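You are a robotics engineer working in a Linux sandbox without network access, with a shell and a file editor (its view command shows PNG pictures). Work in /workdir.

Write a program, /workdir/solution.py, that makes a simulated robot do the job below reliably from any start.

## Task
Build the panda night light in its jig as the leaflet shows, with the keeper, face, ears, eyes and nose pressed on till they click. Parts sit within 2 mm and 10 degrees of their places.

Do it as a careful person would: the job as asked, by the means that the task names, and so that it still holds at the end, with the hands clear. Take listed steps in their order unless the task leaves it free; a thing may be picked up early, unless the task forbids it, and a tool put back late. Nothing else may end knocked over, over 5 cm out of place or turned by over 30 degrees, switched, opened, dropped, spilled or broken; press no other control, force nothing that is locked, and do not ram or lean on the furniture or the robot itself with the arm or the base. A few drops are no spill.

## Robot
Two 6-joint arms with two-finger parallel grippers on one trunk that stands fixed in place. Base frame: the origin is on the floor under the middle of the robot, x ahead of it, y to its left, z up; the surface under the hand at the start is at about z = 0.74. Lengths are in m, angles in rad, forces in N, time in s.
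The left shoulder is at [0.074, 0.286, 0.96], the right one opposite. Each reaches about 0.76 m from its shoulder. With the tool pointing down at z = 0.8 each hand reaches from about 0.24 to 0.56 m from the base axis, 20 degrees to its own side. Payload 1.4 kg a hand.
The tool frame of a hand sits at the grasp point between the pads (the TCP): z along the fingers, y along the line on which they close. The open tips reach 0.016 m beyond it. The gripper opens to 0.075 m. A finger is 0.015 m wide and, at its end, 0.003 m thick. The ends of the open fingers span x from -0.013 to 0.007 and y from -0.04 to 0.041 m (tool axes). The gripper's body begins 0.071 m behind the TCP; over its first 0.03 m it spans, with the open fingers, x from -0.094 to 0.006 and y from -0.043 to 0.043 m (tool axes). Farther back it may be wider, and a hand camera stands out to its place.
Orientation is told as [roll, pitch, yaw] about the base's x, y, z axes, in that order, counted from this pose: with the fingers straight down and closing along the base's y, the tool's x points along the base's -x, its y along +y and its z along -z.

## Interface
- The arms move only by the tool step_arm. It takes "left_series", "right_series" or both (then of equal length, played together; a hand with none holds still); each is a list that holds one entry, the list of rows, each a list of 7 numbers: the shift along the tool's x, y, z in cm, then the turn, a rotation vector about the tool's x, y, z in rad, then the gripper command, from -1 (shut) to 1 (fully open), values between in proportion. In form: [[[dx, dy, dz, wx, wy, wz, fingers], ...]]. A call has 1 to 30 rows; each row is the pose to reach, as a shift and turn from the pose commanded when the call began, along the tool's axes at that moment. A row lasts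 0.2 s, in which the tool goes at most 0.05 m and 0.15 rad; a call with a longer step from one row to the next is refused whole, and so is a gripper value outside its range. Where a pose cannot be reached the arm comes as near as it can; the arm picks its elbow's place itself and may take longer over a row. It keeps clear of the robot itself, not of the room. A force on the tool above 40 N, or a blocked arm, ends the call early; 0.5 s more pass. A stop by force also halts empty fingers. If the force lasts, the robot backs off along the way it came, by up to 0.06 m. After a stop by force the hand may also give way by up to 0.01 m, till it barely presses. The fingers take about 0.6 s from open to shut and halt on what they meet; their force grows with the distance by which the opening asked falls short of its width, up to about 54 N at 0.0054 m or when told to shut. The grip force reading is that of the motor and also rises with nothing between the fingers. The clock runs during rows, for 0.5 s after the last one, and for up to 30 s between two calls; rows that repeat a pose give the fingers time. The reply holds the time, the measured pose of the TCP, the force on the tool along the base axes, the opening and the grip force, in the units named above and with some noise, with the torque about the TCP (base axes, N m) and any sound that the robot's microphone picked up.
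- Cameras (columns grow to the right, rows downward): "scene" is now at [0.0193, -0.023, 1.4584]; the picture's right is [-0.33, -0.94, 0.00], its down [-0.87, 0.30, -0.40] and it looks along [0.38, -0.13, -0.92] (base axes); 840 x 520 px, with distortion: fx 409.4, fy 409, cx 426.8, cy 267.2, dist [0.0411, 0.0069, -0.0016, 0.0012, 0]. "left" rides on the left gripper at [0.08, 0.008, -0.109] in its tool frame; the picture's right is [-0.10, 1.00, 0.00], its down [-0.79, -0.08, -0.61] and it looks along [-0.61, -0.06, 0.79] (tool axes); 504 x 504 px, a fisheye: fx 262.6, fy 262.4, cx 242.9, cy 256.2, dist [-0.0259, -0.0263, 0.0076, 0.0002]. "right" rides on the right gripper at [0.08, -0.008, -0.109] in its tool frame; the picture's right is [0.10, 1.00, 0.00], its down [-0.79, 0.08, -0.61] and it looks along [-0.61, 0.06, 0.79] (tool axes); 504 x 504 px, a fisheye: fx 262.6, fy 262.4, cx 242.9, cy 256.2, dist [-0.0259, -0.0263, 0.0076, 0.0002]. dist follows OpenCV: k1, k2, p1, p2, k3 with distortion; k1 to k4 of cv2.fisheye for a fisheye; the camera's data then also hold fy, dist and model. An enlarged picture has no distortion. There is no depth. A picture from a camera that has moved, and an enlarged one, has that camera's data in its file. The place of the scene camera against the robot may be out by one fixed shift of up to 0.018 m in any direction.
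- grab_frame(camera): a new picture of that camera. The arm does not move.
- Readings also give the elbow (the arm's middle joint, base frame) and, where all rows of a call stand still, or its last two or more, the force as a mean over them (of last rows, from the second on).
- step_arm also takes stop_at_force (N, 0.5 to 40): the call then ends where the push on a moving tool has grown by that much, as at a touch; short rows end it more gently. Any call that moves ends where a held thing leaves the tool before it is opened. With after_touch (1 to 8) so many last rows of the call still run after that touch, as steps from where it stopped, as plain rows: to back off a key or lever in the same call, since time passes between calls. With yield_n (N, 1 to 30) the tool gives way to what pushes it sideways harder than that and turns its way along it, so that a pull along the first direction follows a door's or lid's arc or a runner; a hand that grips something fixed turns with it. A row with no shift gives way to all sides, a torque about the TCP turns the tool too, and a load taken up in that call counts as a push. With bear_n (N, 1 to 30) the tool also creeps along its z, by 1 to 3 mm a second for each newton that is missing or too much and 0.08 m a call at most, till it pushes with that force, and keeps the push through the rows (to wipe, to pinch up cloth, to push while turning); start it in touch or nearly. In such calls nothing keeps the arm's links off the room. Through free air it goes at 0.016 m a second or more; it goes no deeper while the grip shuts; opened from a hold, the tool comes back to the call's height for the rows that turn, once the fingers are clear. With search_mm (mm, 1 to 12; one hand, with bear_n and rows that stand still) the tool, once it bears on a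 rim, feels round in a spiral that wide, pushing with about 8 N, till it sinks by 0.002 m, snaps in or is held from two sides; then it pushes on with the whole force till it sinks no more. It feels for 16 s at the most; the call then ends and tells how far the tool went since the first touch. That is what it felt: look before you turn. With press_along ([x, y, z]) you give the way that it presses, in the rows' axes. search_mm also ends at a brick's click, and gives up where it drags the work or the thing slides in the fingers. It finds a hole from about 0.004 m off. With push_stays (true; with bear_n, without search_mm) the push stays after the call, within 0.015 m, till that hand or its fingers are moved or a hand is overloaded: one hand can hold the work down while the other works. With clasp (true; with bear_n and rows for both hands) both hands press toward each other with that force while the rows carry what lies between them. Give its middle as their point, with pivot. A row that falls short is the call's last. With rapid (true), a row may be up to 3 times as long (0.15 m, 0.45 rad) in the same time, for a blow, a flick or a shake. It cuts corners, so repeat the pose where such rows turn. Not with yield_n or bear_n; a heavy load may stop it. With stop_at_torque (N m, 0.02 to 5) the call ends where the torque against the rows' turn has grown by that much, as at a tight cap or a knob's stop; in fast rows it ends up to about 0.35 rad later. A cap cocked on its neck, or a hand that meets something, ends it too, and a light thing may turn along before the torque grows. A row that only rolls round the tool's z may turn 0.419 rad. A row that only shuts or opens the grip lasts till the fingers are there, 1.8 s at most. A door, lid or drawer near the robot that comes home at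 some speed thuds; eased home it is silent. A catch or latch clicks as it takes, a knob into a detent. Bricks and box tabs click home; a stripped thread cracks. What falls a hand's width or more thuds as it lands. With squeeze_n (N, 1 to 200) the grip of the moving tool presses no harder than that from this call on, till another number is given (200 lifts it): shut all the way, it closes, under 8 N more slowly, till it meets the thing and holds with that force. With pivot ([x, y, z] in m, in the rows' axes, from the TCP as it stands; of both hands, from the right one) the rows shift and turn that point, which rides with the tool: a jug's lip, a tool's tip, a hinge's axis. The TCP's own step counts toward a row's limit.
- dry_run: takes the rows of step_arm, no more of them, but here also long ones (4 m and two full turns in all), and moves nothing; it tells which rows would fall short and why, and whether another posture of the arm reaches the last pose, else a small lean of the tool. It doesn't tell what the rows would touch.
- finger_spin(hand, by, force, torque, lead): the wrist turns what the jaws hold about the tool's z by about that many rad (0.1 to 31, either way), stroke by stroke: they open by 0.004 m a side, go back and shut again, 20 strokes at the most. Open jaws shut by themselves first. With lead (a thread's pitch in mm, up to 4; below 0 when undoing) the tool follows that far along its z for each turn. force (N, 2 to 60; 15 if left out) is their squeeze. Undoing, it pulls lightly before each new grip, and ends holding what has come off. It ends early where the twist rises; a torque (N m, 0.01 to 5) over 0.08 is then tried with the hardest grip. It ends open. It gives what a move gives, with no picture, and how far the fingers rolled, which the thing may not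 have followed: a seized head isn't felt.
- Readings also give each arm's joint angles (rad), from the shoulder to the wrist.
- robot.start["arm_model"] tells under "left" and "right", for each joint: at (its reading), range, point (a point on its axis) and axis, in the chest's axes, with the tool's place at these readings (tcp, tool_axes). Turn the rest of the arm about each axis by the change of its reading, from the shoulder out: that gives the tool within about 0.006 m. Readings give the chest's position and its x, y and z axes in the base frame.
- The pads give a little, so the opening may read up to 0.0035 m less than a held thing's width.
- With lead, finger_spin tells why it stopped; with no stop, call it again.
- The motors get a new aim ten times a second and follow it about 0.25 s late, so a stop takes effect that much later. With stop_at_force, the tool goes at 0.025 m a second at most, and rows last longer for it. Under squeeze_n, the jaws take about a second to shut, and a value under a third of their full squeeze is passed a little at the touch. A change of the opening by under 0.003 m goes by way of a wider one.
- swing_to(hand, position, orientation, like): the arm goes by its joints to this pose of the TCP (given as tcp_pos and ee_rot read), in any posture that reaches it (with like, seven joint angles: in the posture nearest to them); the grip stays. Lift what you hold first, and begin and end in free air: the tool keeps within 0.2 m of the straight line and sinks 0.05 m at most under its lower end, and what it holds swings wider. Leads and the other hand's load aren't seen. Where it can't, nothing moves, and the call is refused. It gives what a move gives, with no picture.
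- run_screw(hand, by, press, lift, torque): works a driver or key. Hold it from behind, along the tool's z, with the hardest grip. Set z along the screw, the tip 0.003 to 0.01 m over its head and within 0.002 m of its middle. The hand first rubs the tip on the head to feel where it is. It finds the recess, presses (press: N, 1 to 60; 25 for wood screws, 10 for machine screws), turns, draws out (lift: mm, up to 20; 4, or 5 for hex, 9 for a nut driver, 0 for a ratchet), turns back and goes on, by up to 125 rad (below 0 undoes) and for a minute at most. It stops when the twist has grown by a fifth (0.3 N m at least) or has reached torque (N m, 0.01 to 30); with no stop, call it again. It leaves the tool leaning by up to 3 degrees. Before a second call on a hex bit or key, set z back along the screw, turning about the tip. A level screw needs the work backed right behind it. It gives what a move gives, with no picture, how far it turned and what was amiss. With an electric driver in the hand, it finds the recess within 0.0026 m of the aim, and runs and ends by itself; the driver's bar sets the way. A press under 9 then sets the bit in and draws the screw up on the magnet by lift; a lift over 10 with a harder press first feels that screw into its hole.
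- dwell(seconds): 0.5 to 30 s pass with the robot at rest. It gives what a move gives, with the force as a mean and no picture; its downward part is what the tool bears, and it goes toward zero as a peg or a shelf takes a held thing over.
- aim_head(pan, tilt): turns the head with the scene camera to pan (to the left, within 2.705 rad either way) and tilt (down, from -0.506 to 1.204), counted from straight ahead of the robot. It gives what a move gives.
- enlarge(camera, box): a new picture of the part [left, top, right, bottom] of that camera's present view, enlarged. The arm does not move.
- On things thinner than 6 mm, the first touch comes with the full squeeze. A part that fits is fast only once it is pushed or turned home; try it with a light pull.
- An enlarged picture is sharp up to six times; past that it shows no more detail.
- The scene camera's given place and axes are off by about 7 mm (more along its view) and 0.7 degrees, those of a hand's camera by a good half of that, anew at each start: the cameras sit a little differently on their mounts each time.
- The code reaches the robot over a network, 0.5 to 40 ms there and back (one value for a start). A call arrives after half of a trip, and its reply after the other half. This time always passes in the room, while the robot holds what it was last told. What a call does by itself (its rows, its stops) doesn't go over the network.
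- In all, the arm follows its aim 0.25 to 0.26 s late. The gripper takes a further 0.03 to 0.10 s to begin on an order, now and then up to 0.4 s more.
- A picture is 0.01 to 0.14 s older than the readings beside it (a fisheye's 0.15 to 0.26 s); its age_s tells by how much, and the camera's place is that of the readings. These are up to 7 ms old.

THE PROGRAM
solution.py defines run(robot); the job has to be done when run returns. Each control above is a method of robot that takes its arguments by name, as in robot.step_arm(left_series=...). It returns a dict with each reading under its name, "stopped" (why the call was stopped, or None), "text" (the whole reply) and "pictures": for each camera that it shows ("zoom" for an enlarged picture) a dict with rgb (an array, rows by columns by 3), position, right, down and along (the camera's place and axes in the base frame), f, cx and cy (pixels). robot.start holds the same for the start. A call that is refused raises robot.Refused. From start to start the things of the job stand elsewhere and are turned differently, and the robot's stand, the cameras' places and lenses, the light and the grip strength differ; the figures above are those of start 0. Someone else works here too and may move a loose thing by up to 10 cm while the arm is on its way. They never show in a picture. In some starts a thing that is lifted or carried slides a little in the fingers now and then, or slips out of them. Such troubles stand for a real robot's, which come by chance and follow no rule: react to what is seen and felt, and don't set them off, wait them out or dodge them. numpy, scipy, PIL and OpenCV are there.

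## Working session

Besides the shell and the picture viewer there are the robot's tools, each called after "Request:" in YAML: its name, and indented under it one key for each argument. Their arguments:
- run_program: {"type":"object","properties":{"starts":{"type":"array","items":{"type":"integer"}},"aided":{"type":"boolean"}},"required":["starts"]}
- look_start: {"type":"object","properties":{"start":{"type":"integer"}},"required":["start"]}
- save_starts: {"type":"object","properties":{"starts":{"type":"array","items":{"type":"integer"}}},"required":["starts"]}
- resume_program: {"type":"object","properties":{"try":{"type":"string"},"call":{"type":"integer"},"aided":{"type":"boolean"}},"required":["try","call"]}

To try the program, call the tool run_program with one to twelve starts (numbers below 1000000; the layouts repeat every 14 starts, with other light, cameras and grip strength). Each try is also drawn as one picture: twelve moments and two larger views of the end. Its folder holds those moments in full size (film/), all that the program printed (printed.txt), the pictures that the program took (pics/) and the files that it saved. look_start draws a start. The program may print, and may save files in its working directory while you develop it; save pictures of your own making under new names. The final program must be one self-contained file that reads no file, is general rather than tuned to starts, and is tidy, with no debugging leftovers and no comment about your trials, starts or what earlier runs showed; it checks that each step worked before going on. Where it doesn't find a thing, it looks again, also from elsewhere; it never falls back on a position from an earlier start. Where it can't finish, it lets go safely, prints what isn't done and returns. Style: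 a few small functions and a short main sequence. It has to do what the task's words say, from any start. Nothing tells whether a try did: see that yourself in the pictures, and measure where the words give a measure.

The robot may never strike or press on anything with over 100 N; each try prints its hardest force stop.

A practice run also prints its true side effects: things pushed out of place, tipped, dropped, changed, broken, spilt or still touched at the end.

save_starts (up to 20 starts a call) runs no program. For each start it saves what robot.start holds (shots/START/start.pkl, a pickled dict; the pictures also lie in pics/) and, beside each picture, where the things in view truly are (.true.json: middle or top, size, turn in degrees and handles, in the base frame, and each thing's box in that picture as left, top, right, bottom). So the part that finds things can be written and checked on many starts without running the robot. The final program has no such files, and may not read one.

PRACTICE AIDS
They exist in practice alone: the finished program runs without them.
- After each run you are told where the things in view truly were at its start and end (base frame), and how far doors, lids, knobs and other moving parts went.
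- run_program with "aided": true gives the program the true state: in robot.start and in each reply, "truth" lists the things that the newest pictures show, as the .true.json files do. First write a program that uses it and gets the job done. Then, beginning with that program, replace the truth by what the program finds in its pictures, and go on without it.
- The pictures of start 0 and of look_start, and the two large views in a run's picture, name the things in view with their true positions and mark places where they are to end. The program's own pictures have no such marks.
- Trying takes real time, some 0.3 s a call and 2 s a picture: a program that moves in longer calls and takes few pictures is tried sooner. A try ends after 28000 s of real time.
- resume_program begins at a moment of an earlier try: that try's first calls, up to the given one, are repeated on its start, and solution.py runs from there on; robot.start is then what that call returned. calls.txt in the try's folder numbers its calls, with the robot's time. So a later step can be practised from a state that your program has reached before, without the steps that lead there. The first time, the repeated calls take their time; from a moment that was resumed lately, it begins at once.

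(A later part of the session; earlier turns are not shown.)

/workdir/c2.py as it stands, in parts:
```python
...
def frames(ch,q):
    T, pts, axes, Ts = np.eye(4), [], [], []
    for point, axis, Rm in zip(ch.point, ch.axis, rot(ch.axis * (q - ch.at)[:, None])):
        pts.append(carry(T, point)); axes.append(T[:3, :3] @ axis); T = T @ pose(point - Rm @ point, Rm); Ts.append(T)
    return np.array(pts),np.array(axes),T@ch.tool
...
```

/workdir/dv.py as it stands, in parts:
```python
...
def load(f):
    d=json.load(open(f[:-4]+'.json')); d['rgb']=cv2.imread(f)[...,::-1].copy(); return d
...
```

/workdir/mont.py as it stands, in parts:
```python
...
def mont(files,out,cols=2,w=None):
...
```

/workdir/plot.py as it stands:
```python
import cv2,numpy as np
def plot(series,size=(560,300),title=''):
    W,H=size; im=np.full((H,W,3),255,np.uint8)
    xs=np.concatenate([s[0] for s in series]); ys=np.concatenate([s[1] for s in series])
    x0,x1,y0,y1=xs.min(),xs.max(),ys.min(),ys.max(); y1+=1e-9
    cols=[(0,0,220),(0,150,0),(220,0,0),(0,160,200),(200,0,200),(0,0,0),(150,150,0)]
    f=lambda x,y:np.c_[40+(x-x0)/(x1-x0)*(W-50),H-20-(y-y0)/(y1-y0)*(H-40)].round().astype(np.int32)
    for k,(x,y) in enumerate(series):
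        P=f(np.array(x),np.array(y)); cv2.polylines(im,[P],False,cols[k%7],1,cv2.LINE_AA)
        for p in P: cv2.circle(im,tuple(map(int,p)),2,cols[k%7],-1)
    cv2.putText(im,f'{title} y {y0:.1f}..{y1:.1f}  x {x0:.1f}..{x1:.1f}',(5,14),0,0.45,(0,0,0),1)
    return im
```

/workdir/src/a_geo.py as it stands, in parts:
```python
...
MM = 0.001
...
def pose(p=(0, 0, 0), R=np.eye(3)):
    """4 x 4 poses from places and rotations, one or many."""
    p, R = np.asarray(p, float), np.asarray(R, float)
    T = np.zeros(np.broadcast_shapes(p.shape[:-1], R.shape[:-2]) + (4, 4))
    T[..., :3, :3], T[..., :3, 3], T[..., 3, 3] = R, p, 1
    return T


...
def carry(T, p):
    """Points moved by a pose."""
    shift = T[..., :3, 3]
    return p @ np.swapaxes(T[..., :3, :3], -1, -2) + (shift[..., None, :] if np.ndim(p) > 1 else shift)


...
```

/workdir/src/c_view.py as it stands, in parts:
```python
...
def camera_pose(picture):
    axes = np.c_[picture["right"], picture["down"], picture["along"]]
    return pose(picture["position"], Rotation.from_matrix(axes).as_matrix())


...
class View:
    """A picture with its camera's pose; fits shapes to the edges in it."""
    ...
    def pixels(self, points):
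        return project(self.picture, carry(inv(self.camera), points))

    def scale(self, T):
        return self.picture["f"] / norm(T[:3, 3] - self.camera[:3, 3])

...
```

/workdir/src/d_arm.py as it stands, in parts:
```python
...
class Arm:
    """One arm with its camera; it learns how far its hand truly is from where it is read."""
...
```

```bash
cd /workdir; cat > w1.py <<'EOF'
from dv import *
from c2 import frames
ims=[]
for s,cam in ((0,'scene'),(3,'scene'),(5,'scene'),(7,'scene'),(11,'scene'),(12,'scene')):
    st=pickle.load(open(f'shots/{s}/start.pkl','rb'))
    class R: start=st
    p=st['pictures'][cam]; v=View(p,camera_pose(p)); im=cv2.resize(np.clip(p['rgb'][...,::-1]*1.6,0,255).astype(np.uint8),None,fx=2,fy=2,interpolation=cv2.INTER_CUBIC); best=None
    for side in ('left','right'):
        a=Arm(R,side); pts,axes,T=frames(a.chain,a.q)
        if s==0: print(side,a.q,'\n',carry(inv(T),pts)/MM,'\n',axes@T[:3,:3])
        w=pts[5]+axes[5]*((pts[4]-pts[5])@axes[5])
        for c,r in ((w,45),(w+axes[4]*.05*np.sign(axes[4]@(w-pts[0])),45),(pts[3],45),(pts[3]*.7+pts[2]*.3,40),(carry(T,np.array([-44,0,-112])*MM),42)):
            u=v.pixels(c); cv2.circle(im,tuple(int(x) for x in u*2),int(2*r*MM*v.scale(pose(c))),(0,255,255),1)
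        u=v.pixels(w)*2; d=norm(u-[840,520])
        if best is None or d<best[0]: best=d,u
    x,y=np.clip(best[1].astype(int),300,[1380,740]); ims.append(im[y-300:y+300,x-300:x+300])
mont(ims,'m.png',3)
EOF
python3 w1.py
```

```text
left [0.79 0.32 1.41 1.4  1.57 0.77] 
 [[ 212.65  249.75   67.44]
 [ 198.01  235.61   26.72]
 [ 135.7   176.11 -222.8 ]
 [ -44.2     0.15 -240.3 ]
 [ -72.19  -27.66 -166.36]
 [ -44.01   -0.01 -131.  ]] 
 [[ 0.01  0.    1.  ]
 [-0.7   0.71  0.  ]
 [-0.7   0.71  0.  ]
 [-0.7   0.71  0.  ]
 [-0.71 -0.7  -0.  ]
 [ 0.   -0.   -1.  ]]
right [0.03 0.2  1.57 1.36 1.56 0.02] 
 [[ 282.52  -10.39   67.53]
 [ 262.4    -9.42   26.7 ]
 [ 208.04   -5.06 -231.58]
 [ -43.98    0.85 -240.28]
 [ -83.47    0.93 -166.26]
 [ -43.97    0.02 -130.98]] 
 [[-0.    0.01 -1.  ]
 [ 0.02  1.    0.01]
 [ 0.02  1.    0.01]
 [ 0.02  1.    0.01]
 [ 1.   -0.02 -0.  ]
 [ 0.   -0.    1.  ]]
```

View /workdir/m.png

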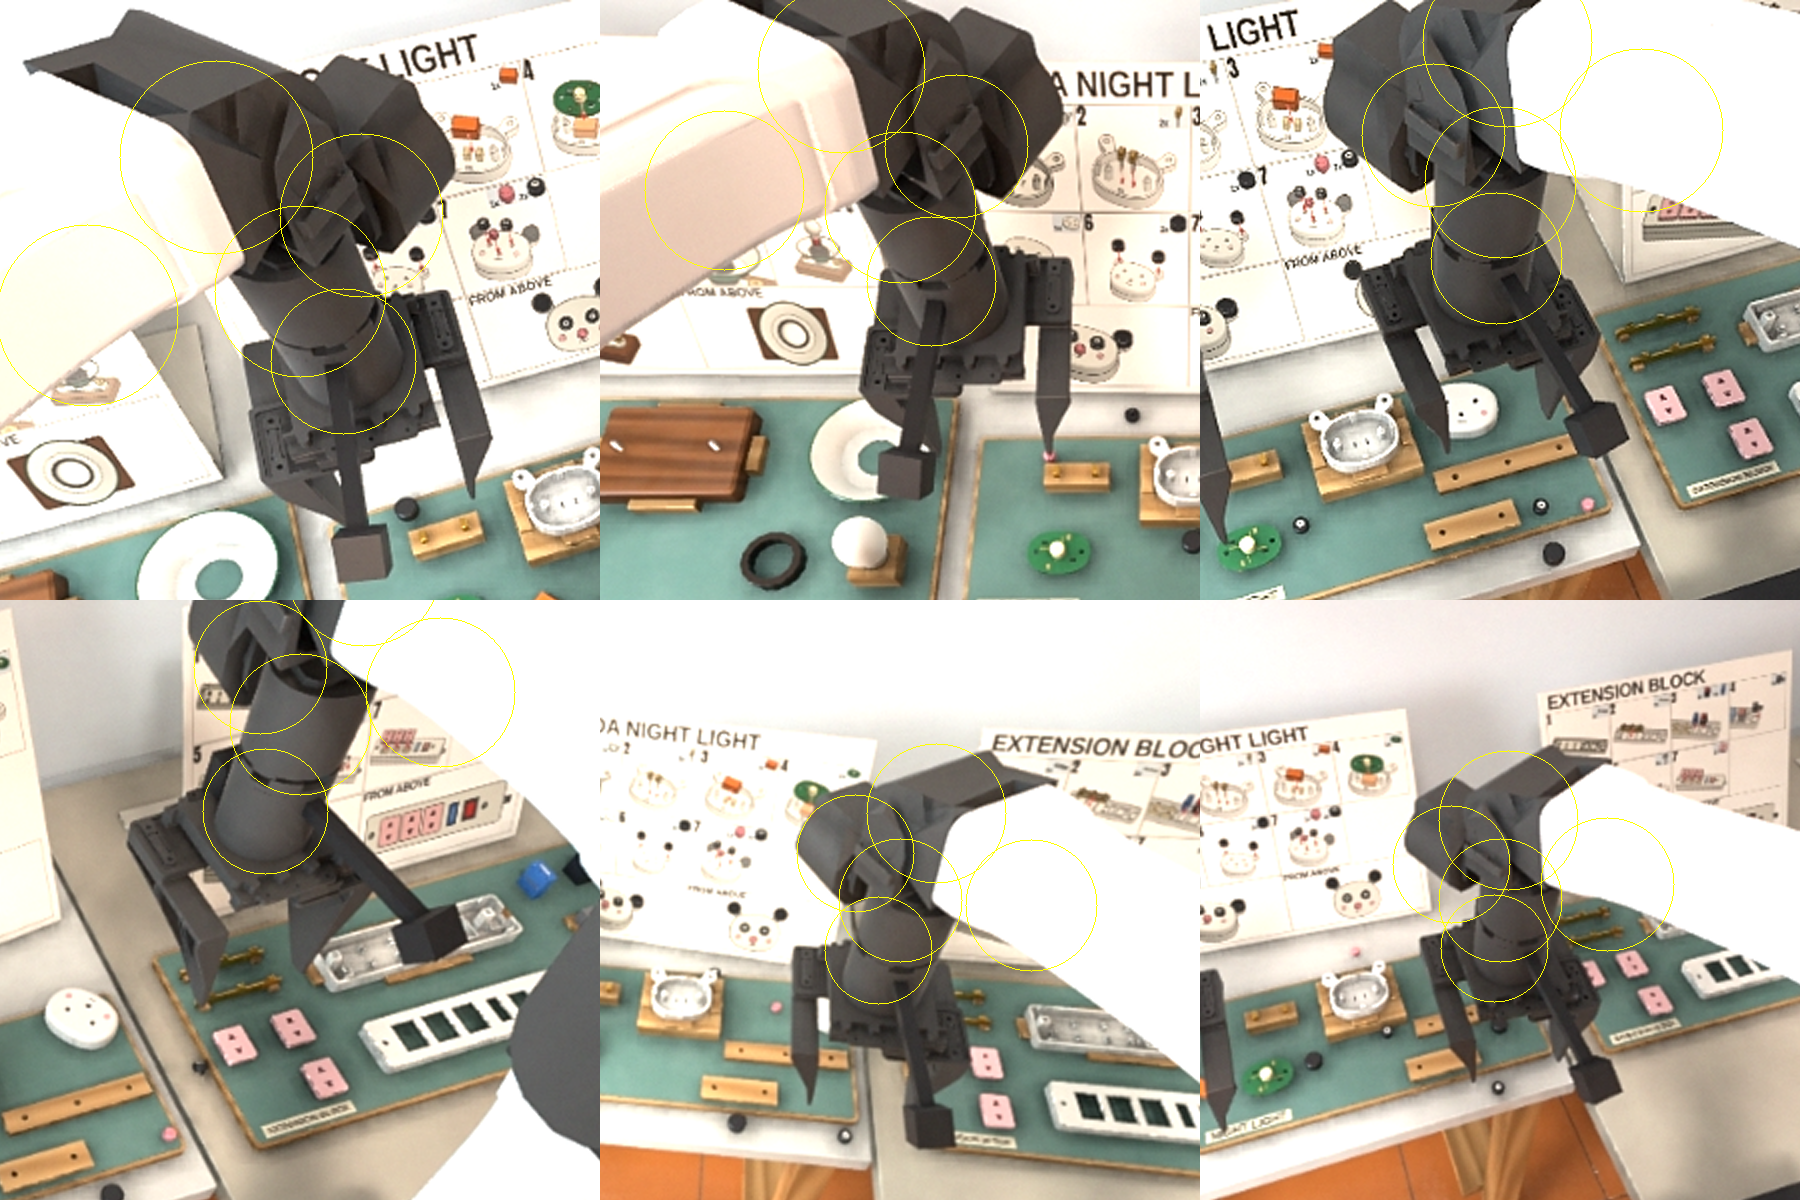

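```bash
cd /workdir && ls && wc -l src/*.py
```

```text
a.txt
b.txt
build.sh
c1.py
c2.py
c3.py
c4.py
c5.py
cal.pkl
dev.py
dv.py
e1.py
e2.py
e3.py
e4.py
ed.py
exp.py
kin.py
lg.sh
m.png
mont.py
old
p1.py
p2.pkl
p2.py
p3.py
parts.pkl
pfit.py
pics
plot.py
runs
shell_par.pkl
shots
solution.py
src
src_bak3
src_bak4
start0
t10.py
t11.py
t12.py
t13.py
t14.py
t2.py
t5.py
t6.py
t7.py
t8.py
t9.py
tab.py
tail.py
vis.py
w1.py
   85 src/a_geo.py
  181 src/b_shape.py
  175 src/c_view.py
  228 src/d_arm.py
  164 src/e_bench.py
  196 src/f_plan.py
  434 src/g_job.py
    9 src/x_data.py
   54 src/x_exp.py
   10 src/x_run.py
    4 src/y_main.py
   21 src/z_dev.py
 1561 total
```

```bash
cd /workdir && cat src/a_geo.py src/b_shape.py
```

```text
"""Builds the panda night light: finds each part by camera, picks it up, turns it upright and seats it."""
from collections import namedtuple
from contextlib import contextmanager, suppress

import cv2
import numpy as np
from numpy.linalg import inv, norm
from scipy.ndimage import gaussian_filter1d
from scipy.spatial import ConvexHull
from scipy.spatial.distance import cdist
from scipy.spatial.transform import Rotation

MM = 0.001
DEG = np.pi / 180
X, Y, Z = np.eye(3)
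DOWN = np.diag([-1.0, 1.0, -1.0])


class Trouble(Exception):
    """A step did not work out; it may be tried again."""


class Stopped(Trouble):
    """An arm was stopped by what it met."""


# ---------------------------------------------------------------- poses

def unit(v):
    return v / norm(v, axis=-1, keepdims=True)


def rot(v):
    return Rotation.from_rotvec(v).as_matrix()


def rotvec(R):
    return Rotation.from_matrix(R).as_rotvec()


def pose(p=(0, 0, 0), R=np.eye(3)):
    """4 x 4 poses from places and rotations, one or many."""
    p, R = np.asarray(p, float), np.asarray(R, float)
    T = np.zeros(np.broadcast_shapes(p.shape[:-1], R.shape[:-2]) + (4, 4))
    T[..., :3, :3], T[..., :3, 3], T[..., 3, 3] = R, p, 1
    return T


def spot(x, y, z):
    return pose(np.array([x, y, z]) * MM)


def turn(axis, angles):
    return pose(R=rot(np.multiply.outer(angles, axis)))


def carry(T, p):
    """Points moved by a pose."""
    shift = T[..., :3, 3]
    return p @ np.swapaxes(T[..., :3, :3], -1, -2) + (shift[..., None, :] if np.ndim(p) > 1 else shift)


def diff(A, B):
    """The shift and the turn that lead from pose B to pose A."""
    return np.r_[A[:3, 3] - B[:3, 3], rotvec(A[:3, :3] @ B[:3, :3].T)]


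def nudge(T, d):
    return pose(T[:3, 3] + d[:3], rot(d[3:]) @ T[:3, :3])


def angle(a, b, axis):
    """The turn about the axis that leads from a to b."""
    along = (a * axis).sum(-1) * (b * axis).sum(-1)
    return np.arctan2((np.cross(a, b) * axis).sum(-1), (a * b).sum(-1) - along)


def grid(*ranges):
    return np.stack(np.meshgrid(*ranges, indexing="ij"), -1).reshape(-1, len(ranges))


def span(half, step):
    return np.arange(-int(half / step), int(half / step) + 1) * step


# ---------------------------------------------------------------- shapes (sizes in mm)

def oval(a, b, z, x=0, y=0, power=2.0, n=48):
    t = (np.arange(n) + 0.5) * 2 * np.pi / n
    r = (abs(np.cos(t)) ** power + abs(np.sin(t)) ** power) ** (-1 / power)
    return np.c_[x + a * r * np.cos(t), y + b * r * np.sin(t), np.full(n, z)] * MM


def disc(r, z, x=0, y=0):
    return oval(r, r, z, x, y)


def rect(a, b, z, x=0, y=0):
    return (np.array([[a, b, 0], [-a, b, 0], [-a, -b, 0], [a, -b, 0]]) + [x, y, z]) * MM


def block(a, b, low, high, x=0, y=0):
    return np.r_[rect(a, b, low, x, y), rect(a, b, high, x, y)]


def lathe(*profile, x=0, y=0):
    return np.vstack([disc(r, z, x, y) for r, z in profile])


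def egg(a, b, *profile):
    return np.vstack([oval(a - inset, b - inset, z, power=2.36, n=72) for inset, z in profile])


class Shape:
    """Convex solids and flat marks on them, with points sampled along all their edges."""

    def __init__(self, solids, marks=(), step=0.5 * MM, crease=72):
        self.corners, self.planes, edges = np.vstack(solids), [], []
        for points in solids:
            hull = ConvexHull(points)
            n = hull.equations[:, :3]
            self.planes.append(np.unique(hull.equations.round(7), axis=0))
            edges += [[points[ends[k - 1]], points[ends[k - 2]], n[f], n[g]]
                      for f, ends in enumerate(hull.simplices) for k, g in enumerate(hull.neighbors[f])
                      if g > f and n[f] @ n[g] < 0.99999]
        for mark in marks:
            n = unit(np.cross(mark[1] - mark[0], mark[2] - mark[1]))
            edges += [[p, q, n, n] for p, q in zip(mark, np.roll(mark, 1, 0))]
        p, q, n1, n2 = np.array(edges).transpose(1, 0, 2)
        count = np.ceil(norm(q - p, axis=1) / step).astype(int)
        i = np.repeat(np.arange(len(p)), count)
        self.piece, self.n1, self.n2 = (q - p)[i] / count[i, None], n1[i], n2[i]
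        self.points = p[i] + self.piece * np.concatenate([np.arange(k) + 0.5 for k in count])[:, None]
        bend = (self.n1 * self.n2).sum(1)
        self.marked = bend > 0.999999
        self.sharp = self.marked | (bend < np.cos(crease * DEG))
        self.buried = np.any([(self.points @ h[:, :3].T + h[:, 3]).max(1) < -0.05 * MM for h in self.planes], 0)
        self.middle = (self.corners.min(0) + self.corners.max(0)) / 2
        self.radius = norm(self.corners - self.middle, axis=1).max()

    def hides(self, eye, points):
        """Which of the points lie behind the solids, seen from the eye."""
        hidden = np.zeros(len(points), bool)
        points = points + unit(eye - points) * 0.6 * MM
        for h in self.planes:
            a, b = points @ h[:, :3].T + h[:, 3], h[:, :3] @ eye + h[:, 3]
            t = a / (a - b + 1e-15)
            hidden |= np.where(a > 0, np.where(b > 0, 9, t), 0).max(1) < np.where((b > 0) & (a <= 0), t, 1).min(1)
        return hidden

    def outline(self, eye):
        """The edge points that show from the eye."""
        front1, front2 = (((eye - self.points) * n).sum(1) > 0 for n in (self.n1, self.n2))
        i = np.flatnonzero((front1 != front2) | self.sharp & front1)
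        return i[self.marked[i] | ~(self.buried[i] | self.hides(eye, self.points[i]))]


def button(r, h, inset, bevel, rings=()):
    body, peg = lathe((r, 0), (r, h - bevel), (r - inset, h)), lathe((2.6, 0), (2.6, -5.2), (1.8, -6))
    return Shape([body, peg], [disc(ring, h) for ring in rings], crease=30)


def fingers(gap, sections):
    """Both fingers, from sections (z, front x, back x, thickness); each stretch is one solid."""
    rings = [[[front, 0, z], [front, thick, z], [back, 0, z]] for z, front, back, thick in sections]
    solids = [np.vstack(rings[:5])] + [np.vstack(pair) for pair in zip(rings[4:], rings[5:])]
    return Shape([(s * MM + Y * gap / 2) * [1, side, 1] for s in solids for side in (1, -1)], crease=180)


FINGER = [(16, 4, -5, 2.3), (15, 5.4, -6.5, 2.4), (13, 5.7, -8.3, 2.8), (0, 6.5, -19, 4.7), (-12, 6.5, -27, 6.4),
          (-62, 7, -90, 25)]
BOTH = (1, -1)
SHELL_SOLIDS = [egg(30.1, 38.1, (2, 0), (0, 2), (0, 14.5))] + [
    np.r_[lathe((8, 7.6), (8, 14.4), x=33.3, y=34.5 * s), lathe((6, 7.6), (6, 14.4), x=19, y=23 * s)] for s in BOTH]
SHELL_MARKS = ([egg(27.15, 35.3, (0, 14.5))] + [disc(3.06, 14.4, 33.3, 34.5 * s) for s in BOTH]
               + [rect(3.38, 0.95, 2.8, y=6.35 * s) for s in BOTH])
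SHELL = Shape(SHELL_SOLIDS, SHELL_MARKS)
JIG = Shape(SHELL_SOLIDS + [block(42, 52, -19.8, 0)] + [block(6, 17, 0, 6.2, x=36.4 * s) for s in BOTH]
            + [block(15, 6, 0, 6.2, y=44.35 * s) for s in BOTH], SHELL_MARKS, step=MM)
WALL = np.stack([egg(a, b, (0, z)) for a, b in ((30.1, 38.1), (27.15, 35.3)) for z in (0, 14.5)], 1)[::4]
HOLLOW_JIG = Shape([block(42, 52, -19.8, 0), egg(29, 37, (0, 0), (0, 2.8)), *SHELL_SOLIDS[1:],
                    *np.concatenate([WALL, np.roll(WALL, 1, 0)], 1)], step=20 * MM)
HOLDERS = Shape([block(11.4, 31.5, -20, -2.4, 10, 115), block(12, 75, -20, -13, -57, -135)], step=4 * MM)
LEAFLET = Shape([carry(turn(Y, 30 * DEG), block(1, 210, 0, 308, x=1))], step=4 * MM, crease=180)
BLADE = Shape([np.r_[block(5, 2.9, 0, 8.1), rect(4.3, 2.2, 8.8)], block(3.15, 0.75, -18.3, 0)])
KEEPER = Shape([block(8.3, 12.65, 0.2, 11.85)], [rect(5.4, 9.95, 0.2)[::-1]])
CIRCUIT = Shape([egg(21.9, 30, (0, 0), (0, 1.56)), lathe((6.56, 1.56), (6.56, 10.2), (5.4, 11.4))],
                [disc(2.5, 1.56, y=22 * s) for s in BOTH])
FACE_SEAT = spot(0, 0, 14.5)
FACE_SOLID = egg(30, 38, (0, 0), (0, 11.15), (1.3, 14.24), (3.33, 15.93))
FACE_MARKS = ([disc(2.8, 15.93, 5.05, 14.9 * s) for s in BOTH] + [disc(2.8, 15.93, -10.9)]
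              + [disc(3.6, 16, -9.9, 23 * s) for s in BOTH])
FACE = Shape([FACE_SOLID], FACE_MARKS, step=MM)
HEAD = Shape([np.r_[SHELL_SOLIDS[0], carry(FACE_SEAT, FACE_SOLID)], *SHELL_SOLIDS[1:]],
             [*SHELL_MARKS[1:3], *(carry(FACE_SEAT, mark) for mark in FACE_MARKS)])
EAR = button(10.9, 10.9, 1.85, 2.25)
EYE = button(7.95, 7.9, 1.6, 2.1, rings=(3.48, 1.58))
NOSE = button(6, 7.9, 1.83, 1.8)


class Kind:
    """A kind of part: its looks, the ways it can lie and be held, and how it goes in (mm, degrees).
    Let go in one of the `tipping` tilts, it falls into the rest of the given number."""

    def __init__(self, name, shape, paint, area, sides, band, spins, rests, entry, snaps, tipping=()):
        self.name, self.shape, self.paint, self.area = name, shape, paint, area
        self.entry, self.snaps, self.foot = entry * MM, snaps, band[0] * MM
        self.round = spins > 2
        self.spins = turn(Z, np.arange(spins) * 2 * np.pi / spins)
        self.tilts = pose(R=rot(np.array([*rests, *(tilt for tilt, _ in tipping)]) * DEG))
        self.rests = self.tilts[:len(rests)]
        self.ups = np.vstack([Z, *(self.rests[:, None] @ self.spins)[..., 2, :3]])
        self.falls = np.array([*range(len(rests)), *(rest for _, rest in tipping)])
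        grasps, widths, holds = [], [], []
        pitch, x, z = grid(span(179, 7.5) * DEG, np.array([-4, -1, 2]) * MM, np.array([8, 10.5, 13, 15]) * MM).T
        for azimuth, width, half in sides:
            middle = spot(0, 0, np.mean(band)) @ turn(Z, azimuth * DEG)
            G = middle @ turn(Y, pitch) @ pose(R=DOWN) @ pose(-np.c_[x, 0 * x, z])
            patch = grid(np.linspace(-half, half, 5), [0], np.linspace(-0.5, 0.5, 12) * np.ptp(band))
            px, _, pz = np.moveaxis(carry(inv(G) @ middle, patch * MM), -1, 0) / MM
            hold = ((pz < 15.5) & (px < 5) & (px > np.interp(pz, (0, 13, 16), (-19, -8, -5)))).mean(1)
            grasps, widths, holds = [*grasps, *G], [*widths, *[width * MM] * len(G)], [*holds, *hold / hold.max()]
        firm = np.array(holds) > 0.45
        self.grasps, self.widths, self.holds = (np.array(a)[firm] for a in (grasps, widths, holds))

    def slope(self, T):
        """How far a pose is tilted out of the nearest rest, and the pose in that rest."""
        up = T[:3, :3] @ self.ups[np.argmax(self.ups @ T[2, :3])]
        tilt, middle = np.arccos(min(up[2], 1)), pose(carry(T, self.shape.middle))
        return tilt, middle @ turn(unit(np.cross(up, Z) + 1e-12), tilt) @ inv(middle) @ T

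    def lies(self):
        """Orientations to try on a picture: each rest, level or leaning, turned all round."""
        if self.round:
            tilts = [*self.rests[1:3], *turn(Y, np.array([18, 68, 125]) * DEG)]
            return [*self.rests[::3], *(turn(Z, a * DEG) @ R for R in tilts for a in range(0, 360, 24))]
        leans = [np.eye(4), *(turn(axis, 23 * DEG) for axis in (X, -X, Y, -Y))]
        rests = [np.eye(4), *(R for R in self.rests if R[2, 2] < 0.9)]
        return [turn(Z, a * DEG) @ lean @ R for R in rests for lean in leans for a in range(0, 360, 20)]


def button_kind(name, shape, paint, area, r, side):
    rests = [(0, 0, 0), (0, np.degrees(np.arctan2(6, r - 1.8)), 0), (0, 90, 0), (0, 180, 0)]
    return Kind(name, shape, paint, area, [(0, 2 * r, 0)], (0, side), 24, rests, entry=6, snaps=True,
                tipping=[((0, 97.5, 0), 2)])


BLADES = Kind("blade", BLADE, "gold", 120, [(0, 5.8, 5), (90, 10, 3)], (0, 8), 2,
              [(97, 0, 0), (0, 96, 0)], entry=18.3, snaps=False)
KEEPERS = Kind("keeper", KEEPER, "orange", 520, [(0, 25.8, 8), (90, 17, 12)], (0, 11.8), 2,
               [(0, 0, 0), (0, 90, 0), (90, 0, 0), (180, 0, 0)], entry=8.8, snaps=True,
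               tipping=[((0, 30, 0), 0), ((30, 0, 0), 0), ((0, 105, 0), 1)])
CIRCUITS = Kind("circuit board", CIRCUIT, "green", 2000, [(a, 13.1, 0) for a in range(0, 180, 15)], (4, 10.2), 2,
                [(0, 0, 0)], entry=5.3, snaps=False)
FACES = Kind("face", FACE, "white", 4000, [(90, 60, 3), (270, 60, 3)], (0, 11.2), 1, [(0, 0, 0)], entry=5, snaps=True)
EARS = button_kind("ear", EAR, "black", 420, 11, 8.7)
EYES = button_kind("eye", EYE, "black", 240, 8, 5.8)
NOSES = button_kind("nose", NOSE, "pink", 160, 6, 6.1)

# The leaflet's steps, with each part's place in the jig's frame: x toward the ears, origin under the shell.
STEPS = [(BLADES, spot(0, 6.35, 2.8)), (BLADES, spot(0, -6.35, 2.8)), (KEEPERS, spot(0, 0, 2.8)),
         (CIRCUITS, spot(0, 0, 15.5)), (FACES, FACE_SEAT),
         (EARS, spot(33.3, 34.5, 14.4)), (EARS, spot(33.3, -34.5, 14.4)),
         (EYES, spot(5.05, 14.9, 30.4)), (EYES, spot(5.05, -14.9, 30.4)), (NOSES, spot(-10.9, 0, 30.4))]
```

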